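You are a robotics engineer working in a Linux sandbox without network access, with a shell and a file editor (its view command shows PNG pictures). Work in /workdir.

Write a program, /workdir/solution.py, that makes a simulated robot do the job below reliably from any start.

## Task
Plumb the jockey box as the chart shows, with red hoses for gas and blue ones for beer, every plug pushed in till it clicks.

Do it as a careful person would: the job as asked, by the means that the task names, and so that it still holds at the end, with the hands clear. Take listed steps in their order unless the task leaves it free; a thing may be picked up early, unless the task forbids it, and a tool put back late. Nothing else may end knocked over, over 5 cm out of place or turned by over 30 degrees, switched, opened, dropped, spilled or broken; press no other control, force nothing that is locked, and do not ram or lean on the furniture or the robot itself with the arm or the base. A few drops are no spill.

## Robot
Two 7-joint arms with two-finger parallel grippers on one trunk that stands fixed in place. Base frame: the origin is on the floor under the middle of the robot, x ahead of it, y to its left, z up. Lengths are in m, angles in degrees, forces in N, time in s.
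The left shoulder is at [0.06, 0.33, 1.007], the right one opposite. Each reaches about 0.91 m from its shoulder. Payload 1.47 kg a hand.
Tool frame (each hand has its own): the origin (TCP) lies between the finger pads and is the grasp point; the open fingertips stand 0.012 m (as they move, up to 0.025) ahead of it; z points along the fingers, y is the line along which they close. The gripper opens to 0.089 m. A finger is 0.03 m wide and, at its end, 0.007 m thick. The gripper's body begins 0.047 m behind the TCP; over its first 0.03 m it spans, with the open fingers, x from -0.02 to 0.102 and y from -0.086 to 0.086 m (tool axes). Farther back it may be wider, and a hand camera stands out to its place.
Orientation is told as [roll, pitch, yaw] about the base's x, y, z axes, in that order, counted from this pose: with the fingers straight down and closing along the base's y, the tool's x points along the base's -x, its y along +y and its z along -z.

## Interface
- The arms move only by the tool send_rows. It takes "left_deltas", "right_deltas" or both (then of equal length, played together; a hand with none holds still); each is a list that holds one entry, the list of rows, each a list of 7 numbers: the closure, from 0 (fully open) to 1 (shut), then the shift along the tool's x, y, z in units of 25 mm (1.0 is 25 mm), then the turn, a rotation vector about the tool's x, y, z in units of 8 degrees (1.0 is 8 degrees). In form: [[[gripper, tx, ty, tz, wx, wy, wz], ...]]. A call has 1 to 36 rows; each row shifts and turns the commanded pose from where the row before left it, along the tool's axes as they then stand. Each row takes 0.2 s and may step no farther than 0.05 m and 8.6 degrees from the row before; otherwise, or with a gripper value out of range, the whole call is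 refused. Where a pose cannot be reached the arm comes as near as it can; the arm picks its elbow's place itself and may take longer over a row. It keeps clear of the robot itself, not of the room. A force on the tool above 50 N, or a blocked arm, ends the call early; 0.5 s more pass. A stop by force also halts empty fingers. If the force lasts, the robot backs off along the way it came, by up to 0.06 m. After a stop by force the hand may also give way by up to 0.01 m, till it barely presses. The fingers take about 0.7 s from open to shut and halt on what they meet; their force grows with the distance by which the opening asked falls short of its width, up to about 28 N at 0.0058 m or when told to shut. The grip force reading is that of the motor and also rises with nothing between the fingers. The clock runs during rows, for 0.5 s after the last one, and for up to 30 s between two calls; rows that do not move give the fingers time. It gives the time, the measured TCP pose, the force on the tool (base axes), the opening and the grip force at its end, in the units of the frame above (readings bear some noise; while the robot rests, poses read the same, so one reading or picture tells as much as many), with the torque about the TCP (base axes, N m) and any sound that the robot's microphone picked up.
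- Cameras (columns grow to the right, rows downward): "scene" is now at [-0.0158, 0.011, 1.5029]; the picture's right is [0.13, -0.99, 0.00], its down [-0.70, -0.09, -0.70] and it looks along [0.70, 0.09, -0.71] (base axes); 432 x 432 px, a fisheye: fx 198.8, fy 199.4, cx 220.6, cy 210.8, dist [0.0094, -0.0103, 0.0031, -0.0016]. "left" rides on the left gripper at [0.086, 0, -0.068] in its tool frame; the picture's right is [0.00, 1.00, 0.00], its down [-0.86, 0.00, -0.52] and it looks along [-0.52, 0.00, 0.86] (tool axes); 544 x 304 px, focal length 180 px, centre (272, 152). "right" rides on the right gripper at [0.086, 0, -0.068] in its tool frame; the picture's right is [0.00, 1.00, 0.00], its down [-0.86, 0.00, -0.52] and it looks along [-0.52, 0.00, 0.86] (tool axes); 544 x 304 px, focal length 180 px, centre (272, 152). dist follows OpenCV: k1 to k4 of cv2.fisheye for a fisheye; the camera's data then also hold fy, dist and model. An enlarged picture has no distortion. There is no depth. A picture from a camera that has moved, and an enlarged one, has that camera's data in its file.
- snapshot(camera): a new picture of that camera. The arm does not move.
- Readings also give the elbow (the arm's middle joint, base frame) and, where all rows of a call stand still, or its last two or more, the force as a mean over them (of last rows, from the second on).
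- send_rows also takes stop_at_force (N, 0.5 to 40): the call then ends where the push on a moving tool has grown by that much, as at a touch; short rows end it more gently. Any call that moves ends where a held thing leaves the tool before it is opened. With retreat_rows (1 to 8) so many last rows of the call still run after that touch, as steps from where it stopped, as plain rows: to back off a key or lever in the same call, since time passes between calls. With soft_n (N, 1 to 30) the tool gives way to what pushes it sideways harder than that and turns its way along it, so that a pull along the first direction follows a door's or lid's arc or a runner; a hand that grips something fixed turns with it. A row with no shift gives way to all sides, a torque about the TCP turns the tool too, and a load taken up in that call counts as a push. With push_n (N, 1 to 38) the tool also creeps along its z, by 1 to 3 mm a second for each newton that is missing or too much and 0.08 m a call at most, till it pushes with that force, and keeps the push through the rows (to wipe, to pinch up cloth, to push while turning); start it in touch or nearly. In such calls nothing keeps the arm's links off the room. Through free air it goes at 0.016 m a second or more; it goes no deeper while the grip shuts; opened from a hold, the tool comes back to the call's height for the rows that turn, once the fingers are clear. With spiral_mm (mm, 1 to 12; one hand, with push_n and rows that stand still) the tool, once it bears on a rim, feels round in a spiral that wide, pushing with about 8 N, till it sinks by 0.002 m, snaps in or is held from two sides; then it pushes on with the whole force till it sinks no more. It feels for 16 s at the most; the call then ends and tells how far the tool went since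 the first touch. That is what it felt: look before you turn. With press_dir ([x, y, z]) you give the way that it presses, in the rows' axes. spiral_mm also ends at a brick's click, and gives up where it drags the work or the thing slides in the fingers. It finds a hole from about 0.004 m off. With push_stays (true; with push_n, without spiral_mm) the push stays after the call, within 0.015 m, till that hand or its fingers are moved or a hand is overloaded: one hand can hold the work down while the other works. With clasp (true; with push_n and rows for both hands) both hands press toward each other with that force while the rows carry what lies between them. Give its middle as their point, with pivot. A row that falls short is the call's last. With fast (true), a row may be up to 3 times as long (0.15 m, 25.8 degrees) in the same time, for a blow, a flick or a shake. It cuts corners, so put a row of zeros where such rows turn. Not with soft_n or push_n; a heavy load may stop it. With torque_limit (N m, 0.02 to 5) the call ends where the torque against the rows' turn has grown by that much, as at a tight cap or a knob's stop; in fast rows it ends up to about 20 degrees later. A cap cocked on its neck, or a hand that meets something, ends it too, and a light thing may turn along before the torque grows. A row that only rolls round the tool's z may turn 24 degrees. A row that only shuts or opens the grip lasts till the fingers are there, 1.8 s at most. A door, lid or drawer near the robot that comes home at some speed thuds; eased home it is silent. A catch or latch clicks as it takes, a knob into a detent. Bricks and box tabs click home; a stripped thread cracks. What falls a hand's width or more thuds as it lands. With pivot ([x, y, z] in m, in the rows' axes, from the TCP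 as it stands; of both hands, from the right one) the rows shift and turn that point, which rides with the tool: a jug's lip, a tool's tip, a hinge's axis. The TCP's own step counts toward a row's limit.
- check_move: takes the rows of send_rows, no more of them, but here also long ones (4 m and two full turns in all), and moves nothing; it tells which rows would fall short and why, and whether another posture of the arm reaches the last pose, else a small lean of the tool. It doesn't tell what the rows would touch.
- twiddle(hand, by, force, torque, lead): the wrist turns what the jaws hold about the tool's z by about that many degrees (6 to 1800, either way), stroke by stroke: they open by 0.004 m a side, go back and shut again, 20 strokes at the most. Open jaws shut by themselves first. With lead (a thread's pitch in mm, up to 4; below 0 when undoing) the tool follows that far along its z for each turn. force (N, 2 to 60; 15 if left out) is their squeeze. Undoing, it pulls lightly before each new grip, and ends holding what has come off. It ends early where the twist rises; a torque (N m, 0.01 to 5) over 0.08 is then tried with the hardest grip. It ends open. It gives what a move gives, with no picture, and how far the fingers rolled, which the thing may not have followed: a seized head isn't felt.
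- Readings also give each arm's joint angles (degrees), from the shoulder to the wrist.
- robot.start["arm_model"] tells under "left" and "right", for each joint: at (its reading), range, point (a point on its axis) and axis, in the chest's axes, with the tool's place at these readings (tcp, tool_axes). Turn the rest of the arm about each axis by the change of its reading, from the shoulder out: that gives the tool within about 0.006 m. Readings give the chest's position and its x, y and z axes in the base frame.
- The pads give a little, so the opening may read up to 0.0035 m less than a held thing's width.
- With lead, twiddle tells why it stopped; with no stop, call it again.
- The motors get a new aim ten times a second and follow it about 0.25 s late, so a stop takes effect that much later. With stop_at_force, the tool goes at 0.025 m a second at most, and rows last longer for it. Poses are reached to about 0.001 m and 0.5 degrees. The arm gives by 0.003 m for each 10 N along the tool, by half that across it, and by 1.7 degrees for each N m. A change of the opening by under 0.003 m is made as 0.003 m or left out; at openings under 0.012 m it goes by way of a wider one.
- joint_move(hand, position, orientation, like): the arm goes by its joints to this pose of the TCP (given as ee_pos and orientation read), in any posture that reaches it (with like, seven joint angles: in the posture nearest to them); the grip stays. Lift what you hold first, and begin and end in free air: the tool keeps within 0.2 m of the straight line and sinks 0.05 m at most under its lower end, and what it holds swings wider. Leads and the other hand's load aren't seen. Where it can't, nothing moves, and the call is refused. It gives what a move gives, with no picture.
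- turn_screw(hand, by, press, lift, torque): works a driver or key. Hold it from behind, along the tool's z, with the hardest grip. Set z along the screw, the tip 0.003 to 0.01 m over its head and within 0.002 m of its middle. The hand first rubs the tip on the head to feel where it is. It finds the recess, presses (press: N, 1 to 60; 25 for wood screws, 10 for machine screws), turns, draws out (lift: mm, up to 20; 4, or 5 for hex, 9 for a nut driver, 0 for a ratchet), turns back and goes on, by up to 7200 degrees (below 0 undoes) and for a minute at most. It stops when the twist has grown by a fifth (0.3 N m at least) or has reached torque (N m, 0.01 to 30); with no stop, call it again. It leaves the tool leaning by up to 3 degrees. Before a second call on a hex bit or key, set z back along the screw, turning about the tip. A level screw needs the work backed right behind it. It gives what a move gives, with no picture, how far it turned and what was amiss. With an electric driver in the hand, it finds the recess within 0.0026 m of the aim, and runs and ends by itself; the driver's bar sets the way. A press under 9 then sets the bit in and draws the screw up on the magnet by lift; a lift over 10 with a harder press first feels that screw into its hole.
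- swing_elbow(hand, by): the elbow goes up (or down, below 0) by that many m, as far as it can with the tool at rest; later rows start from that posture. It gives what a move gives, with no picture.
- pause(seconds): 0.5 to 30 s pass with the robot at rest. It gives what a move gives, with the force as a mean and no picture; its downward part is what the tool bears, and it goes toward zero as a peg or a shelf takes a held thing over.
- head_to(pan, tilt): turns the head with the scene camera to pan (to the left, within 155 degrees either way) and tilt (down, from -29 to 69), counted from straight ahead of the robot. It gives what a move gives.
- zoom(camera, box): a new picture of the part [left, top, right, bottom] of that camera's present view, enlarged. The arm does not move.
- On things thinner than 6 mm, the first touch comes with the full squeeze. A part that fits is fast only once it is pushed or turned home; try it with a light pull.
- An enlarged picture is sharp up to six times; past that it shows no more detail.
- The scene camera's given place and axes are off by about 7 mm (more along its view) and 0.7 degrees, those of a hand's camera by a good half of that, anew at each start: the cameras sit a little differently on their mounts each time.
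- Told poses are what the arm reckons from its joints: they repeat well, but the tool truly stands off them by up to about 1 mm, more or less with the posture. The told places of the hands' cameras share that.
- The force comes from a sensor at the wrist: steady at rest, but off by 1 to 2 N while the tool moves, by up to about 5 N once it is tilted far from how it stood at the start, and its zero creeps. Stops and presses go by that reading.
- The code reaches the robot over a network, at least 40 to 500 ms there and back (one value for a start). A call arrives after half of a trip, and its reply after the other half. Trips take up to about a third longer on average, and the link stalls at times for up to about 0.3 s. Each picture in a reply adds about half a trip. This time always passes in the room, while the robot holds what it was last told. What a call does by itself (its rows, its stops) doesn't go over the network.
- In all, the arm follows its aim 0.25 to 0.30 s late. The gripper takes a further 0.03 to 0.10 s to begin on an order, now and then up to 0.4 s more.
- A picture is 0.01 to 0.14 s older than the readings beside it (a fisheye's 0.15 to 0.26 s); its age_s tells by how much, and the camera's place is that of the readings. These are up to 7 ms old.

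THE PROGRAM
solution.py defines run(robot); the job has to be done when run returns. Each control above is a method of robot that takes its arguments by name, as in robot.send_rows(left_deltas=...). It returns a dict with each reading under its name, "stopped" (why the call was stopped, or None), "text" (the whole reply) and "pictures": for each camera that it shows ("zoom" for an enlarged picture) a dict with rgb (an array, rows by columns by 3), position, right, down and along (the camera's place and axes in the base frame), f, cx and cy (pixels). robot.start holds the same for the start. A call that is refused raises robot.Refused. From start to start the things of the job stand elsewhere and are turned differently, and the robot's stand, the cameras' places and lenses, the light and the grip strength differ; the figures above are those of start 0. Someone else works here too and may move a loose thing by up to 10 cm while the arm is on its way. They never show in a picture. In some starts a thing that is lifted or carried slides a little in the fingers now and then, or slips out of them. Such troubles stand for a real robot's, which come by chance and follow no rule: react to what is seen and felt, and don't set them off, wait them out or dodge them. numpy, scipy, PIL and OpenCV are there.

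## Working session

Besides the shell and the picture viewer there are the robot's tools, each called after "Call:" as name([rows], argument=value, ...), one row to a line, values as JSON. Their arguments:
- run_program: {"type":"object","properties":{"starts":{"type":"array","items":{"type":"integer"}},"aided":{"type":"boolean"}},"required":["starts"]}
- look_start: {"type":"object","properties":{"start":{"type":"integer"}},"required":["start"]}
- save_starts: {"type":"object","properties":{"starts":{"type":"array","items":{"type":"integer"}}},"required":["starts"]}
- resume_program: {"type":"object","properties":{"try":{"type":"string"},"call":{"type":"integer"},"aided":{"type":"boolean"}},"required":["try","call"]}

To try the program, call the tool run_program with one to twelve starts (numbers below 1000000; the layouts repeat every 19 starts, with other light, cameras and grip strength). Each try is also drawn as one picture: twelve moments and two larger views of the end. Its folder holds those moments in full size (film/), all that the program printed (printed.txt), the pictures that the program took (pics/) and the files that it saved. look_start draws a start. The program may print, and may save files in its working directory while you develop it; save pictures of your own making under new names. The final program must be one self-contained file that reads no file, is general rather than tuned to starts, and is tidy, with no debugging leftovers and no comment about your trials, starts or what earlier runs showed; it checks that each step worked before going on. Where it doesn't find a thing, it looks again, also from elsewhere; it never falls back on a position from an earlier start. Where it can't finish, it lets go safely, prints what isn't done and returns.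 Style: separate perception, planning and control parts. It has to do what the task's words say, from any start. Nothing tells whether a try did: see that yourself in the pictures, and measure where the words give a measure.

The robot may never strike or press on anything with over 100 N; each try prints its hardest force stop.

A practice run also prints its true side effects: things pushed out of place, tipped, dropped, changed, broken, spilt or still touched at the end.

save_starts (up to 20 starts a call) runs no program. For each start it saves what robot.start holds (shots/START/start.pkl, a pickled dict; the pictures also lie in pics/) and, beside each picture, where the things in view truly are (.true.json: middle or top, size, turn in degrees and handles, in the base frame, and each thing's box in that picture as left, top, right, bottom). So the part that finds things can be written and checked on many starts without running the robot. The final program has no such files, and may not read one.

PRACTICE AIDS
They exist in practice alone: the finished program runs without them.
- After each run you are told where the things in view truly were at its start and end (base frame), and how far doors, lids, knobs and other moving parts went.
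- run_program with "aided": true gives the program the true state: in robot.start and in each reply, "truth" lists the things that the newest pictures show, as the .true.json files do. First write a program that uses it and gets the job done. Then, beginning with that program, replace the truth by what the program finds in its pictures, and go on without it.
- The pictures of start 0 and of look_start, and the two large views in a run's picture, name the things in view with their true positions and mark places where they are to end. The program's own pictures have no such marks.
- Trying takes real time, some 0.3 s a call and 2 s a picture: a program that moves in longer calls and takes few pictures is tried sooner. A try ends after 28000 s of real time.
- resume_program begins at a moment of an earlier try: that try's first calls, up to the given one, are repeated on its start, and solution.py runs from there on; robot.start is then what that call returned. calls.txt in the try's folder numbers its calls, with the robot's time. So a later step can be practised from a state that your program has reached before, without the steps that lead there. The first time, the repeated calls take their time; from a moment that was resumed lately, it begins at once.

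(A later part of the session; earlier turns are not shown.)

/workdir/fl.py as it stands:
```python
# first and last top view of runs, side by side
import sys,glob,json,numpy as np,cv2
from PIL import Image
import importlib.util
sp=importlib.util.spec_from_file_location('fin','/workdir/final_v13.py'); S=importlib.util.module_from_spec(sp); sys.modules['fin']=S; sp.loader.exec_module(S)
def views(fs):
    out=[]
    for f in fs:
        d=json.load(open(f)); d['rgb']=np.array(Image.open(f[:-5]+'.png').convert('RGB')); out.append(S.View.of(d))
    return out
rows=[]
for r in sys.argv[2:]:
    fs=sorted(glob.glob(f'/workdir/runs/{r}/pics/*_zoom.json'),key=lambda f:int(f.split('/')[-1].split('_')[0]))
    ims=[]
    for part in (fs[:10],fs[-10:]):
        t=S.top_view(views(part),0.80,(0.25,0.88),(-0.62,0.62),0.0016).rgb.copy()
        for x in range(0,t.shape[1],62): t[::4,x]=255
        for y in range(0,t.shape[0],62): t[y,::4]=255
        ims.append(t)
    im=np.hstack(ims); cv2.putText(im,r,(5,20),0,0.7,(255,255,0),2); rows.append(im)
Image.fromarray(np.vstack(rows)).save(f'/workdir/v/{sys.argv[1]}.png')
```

```bash
cd /workdir && python fl.py fa 049_start475 049_start476 049_start477 049_start478; python fl.py fb 049_start479 049_start480 049_start481 049_start485; python fl.py fc 049_start486 049_start487 049_start489 049_start490; md5sum solution.py final_v13.py; cat runs/04[789]_*/printed.txt | sort | uniq -c; grep -l 'trying again' runs/04[789]_*/printed.txt | wc -l; grep -il -E 'thud' runs/04[789]_*/calls.txt; cut -d' ' -f4- runs/049_start489/calls.txt | sort | uniq -c | sort -rn | head -20 | cut -c1-200
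```

```text
be10ee73b3a941f6cad93f4634257cc4  solution.py
be10ee73b3a941f6cad93f4634257cc4  final_v13.py
     31 All four hoses are plugged in, each plug with a click.
      1 no click at the blue cider socket of the box; trying again
     10 the hose could not be lifted; trying again
      3 the plug has slipped in the fingers; trying again
      1 the red hose does not show where it was seen; trying again
      1 the right hand was stopped on its way; trying again
7
    396 send_rows
    147 zoom
     48 check_move
     21 joint_move
      1 pause
      1 head_to
```

View /workdir/v/fa.png

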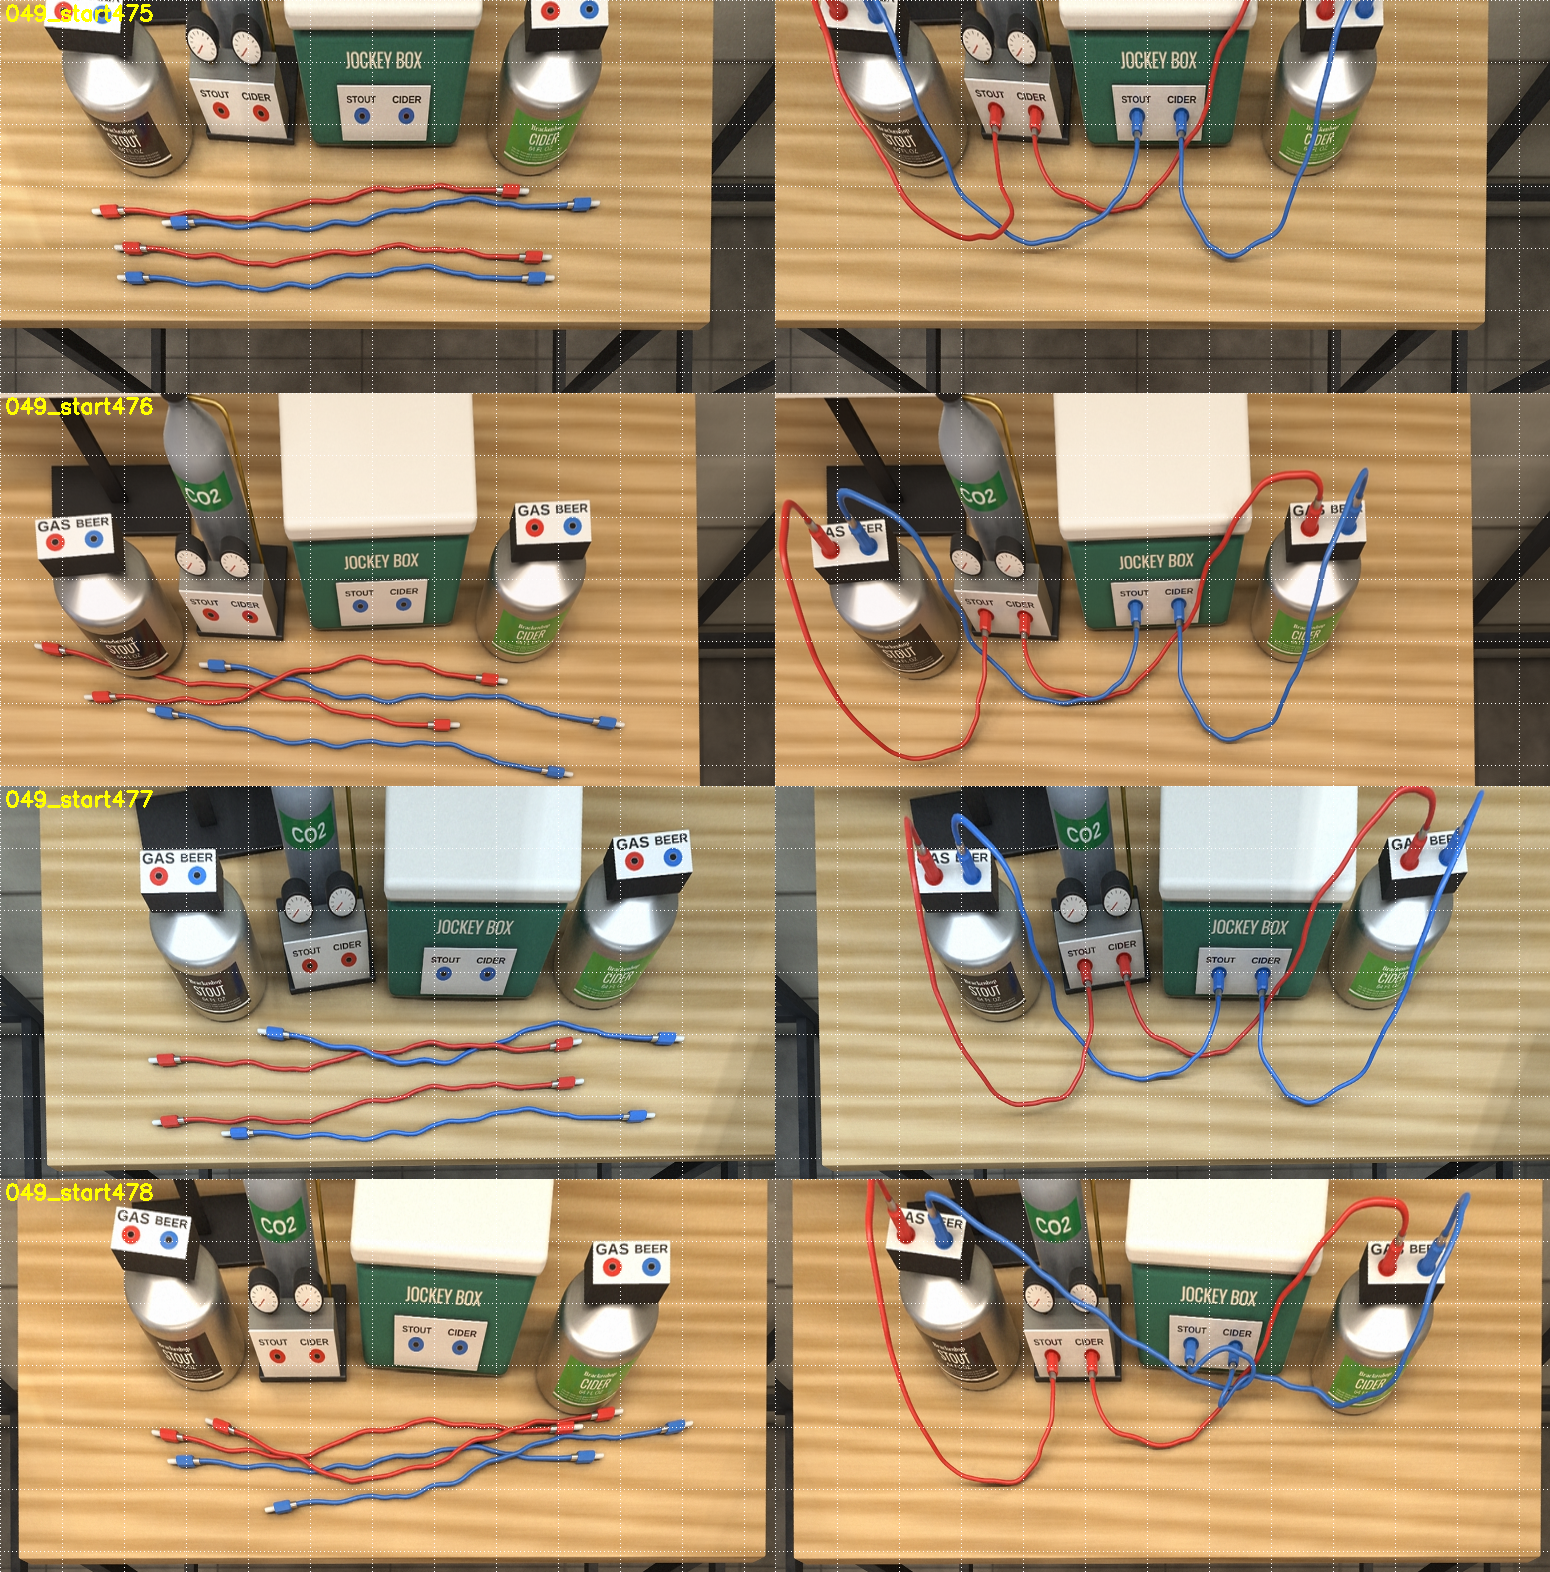

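View /workdir/v/fb.png

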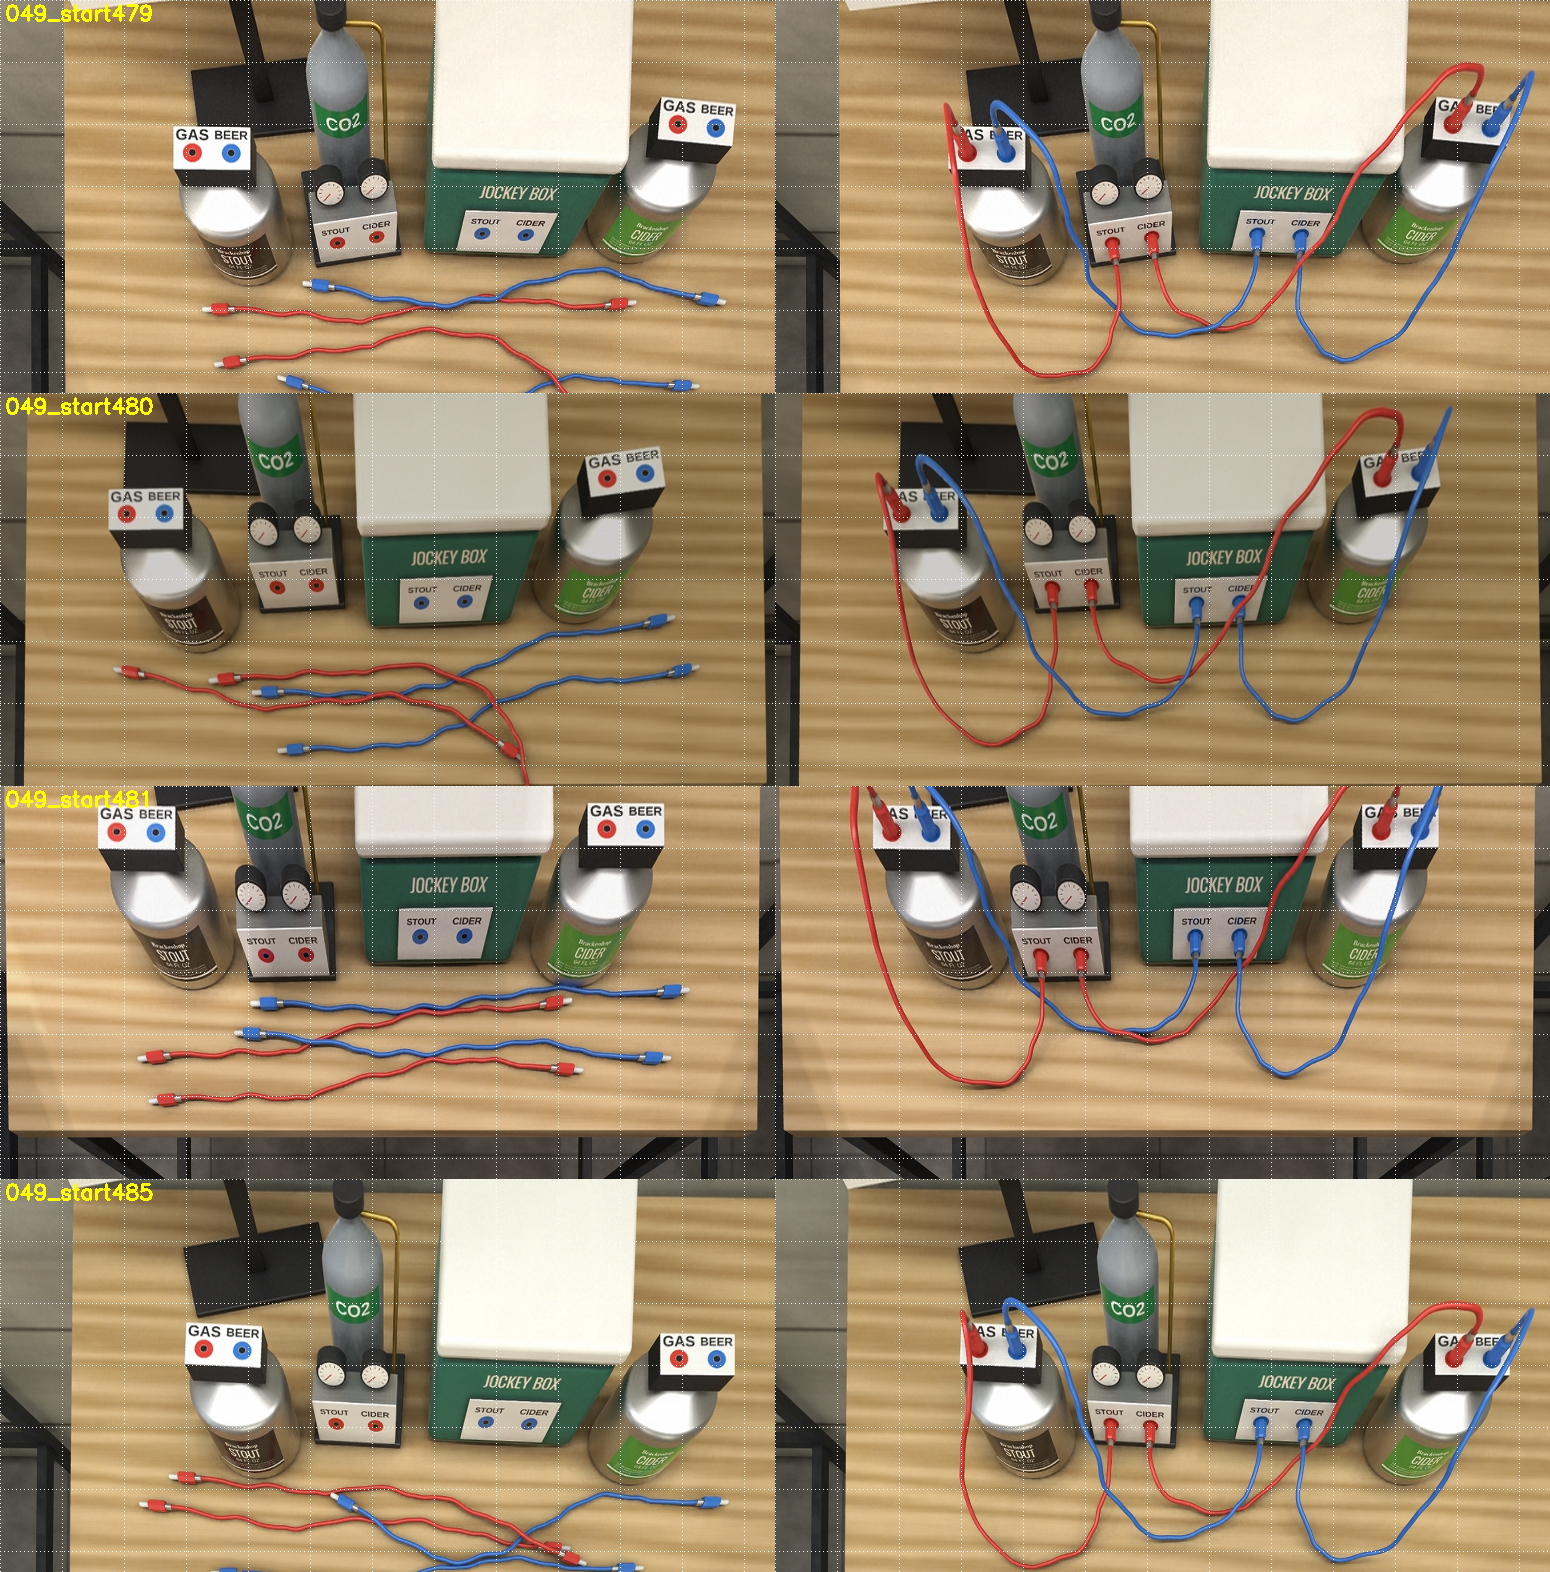

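View /workdir/v/fc.png

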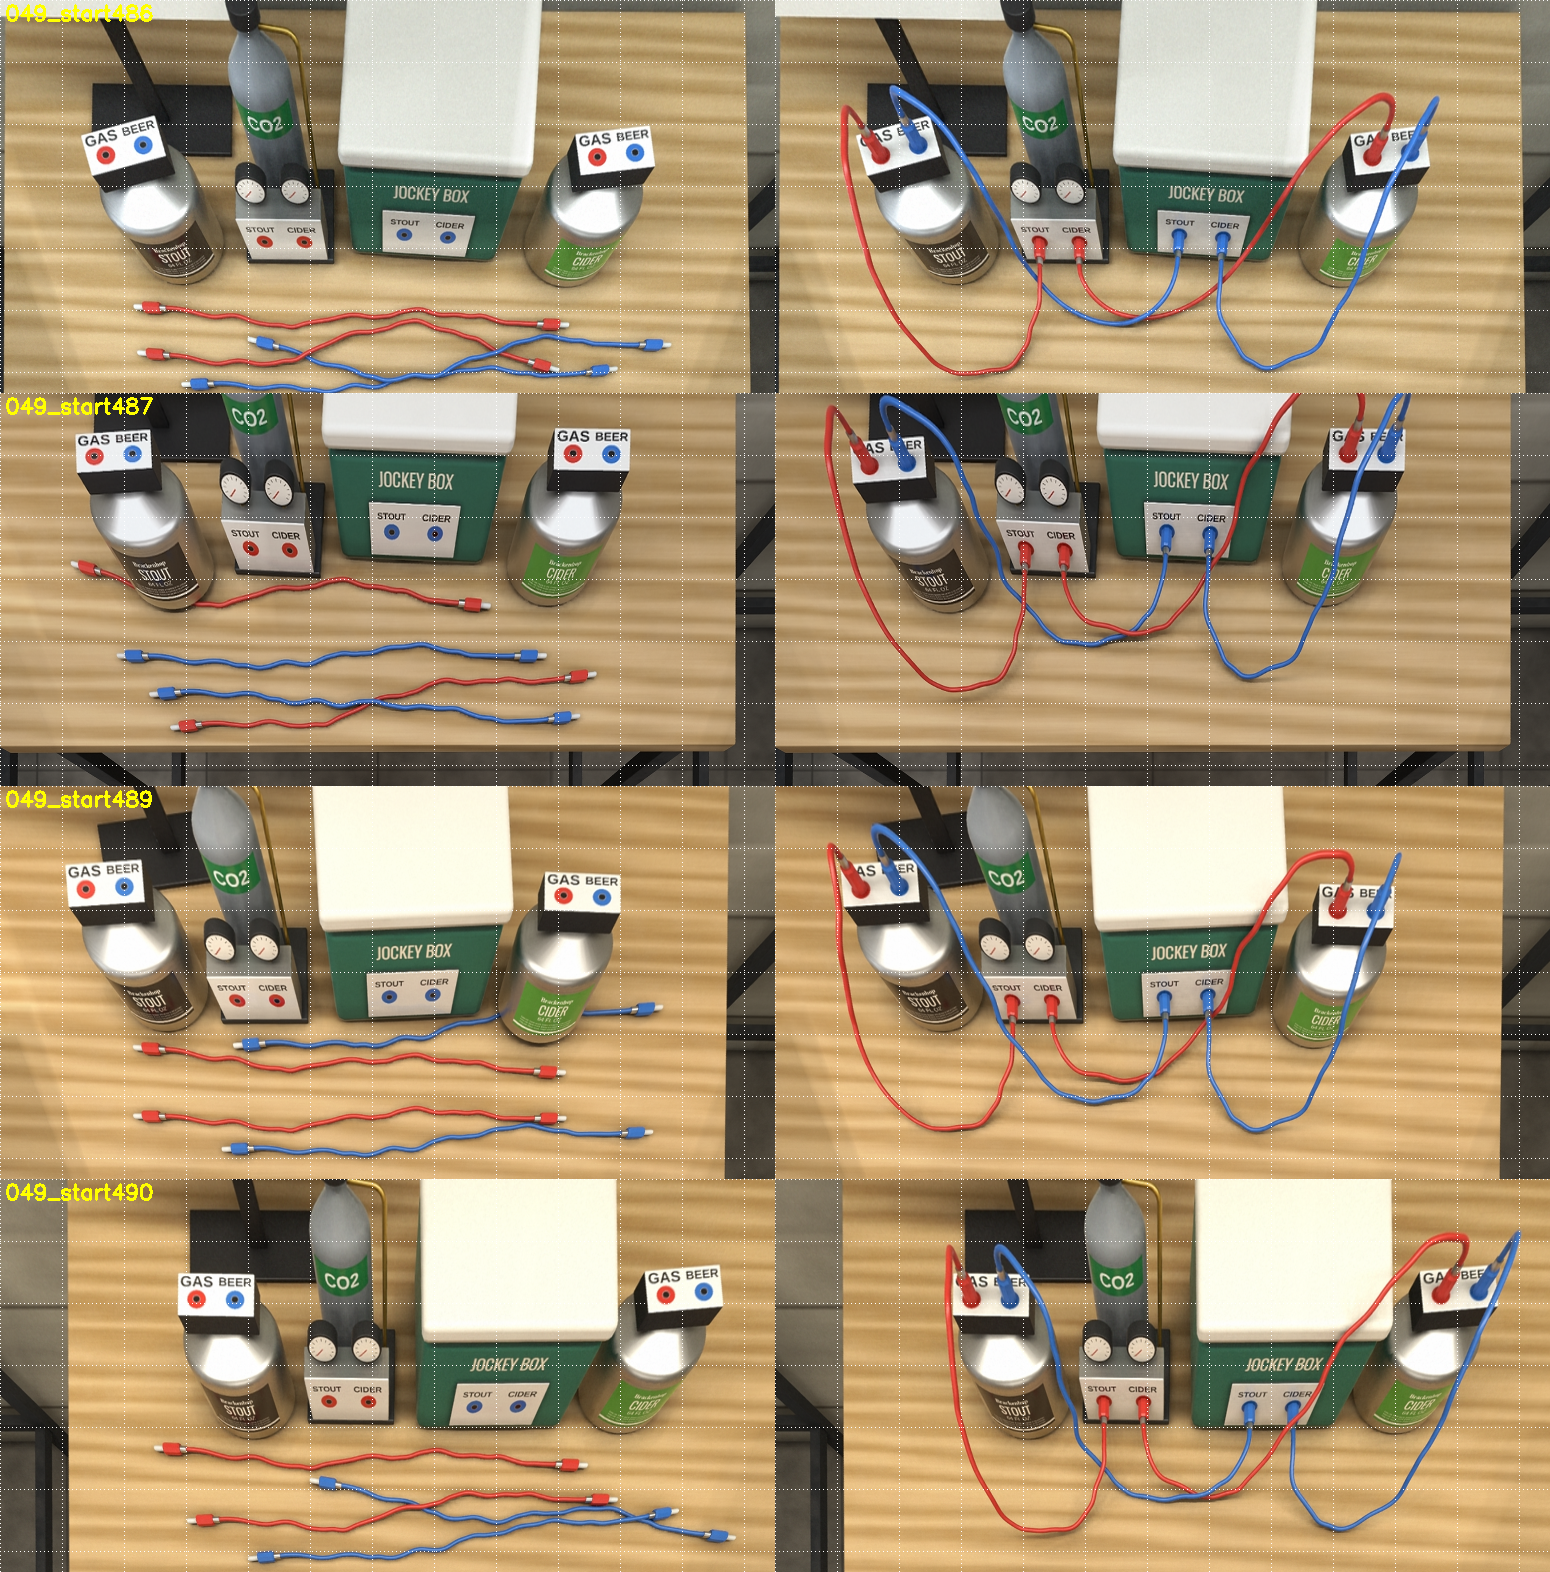

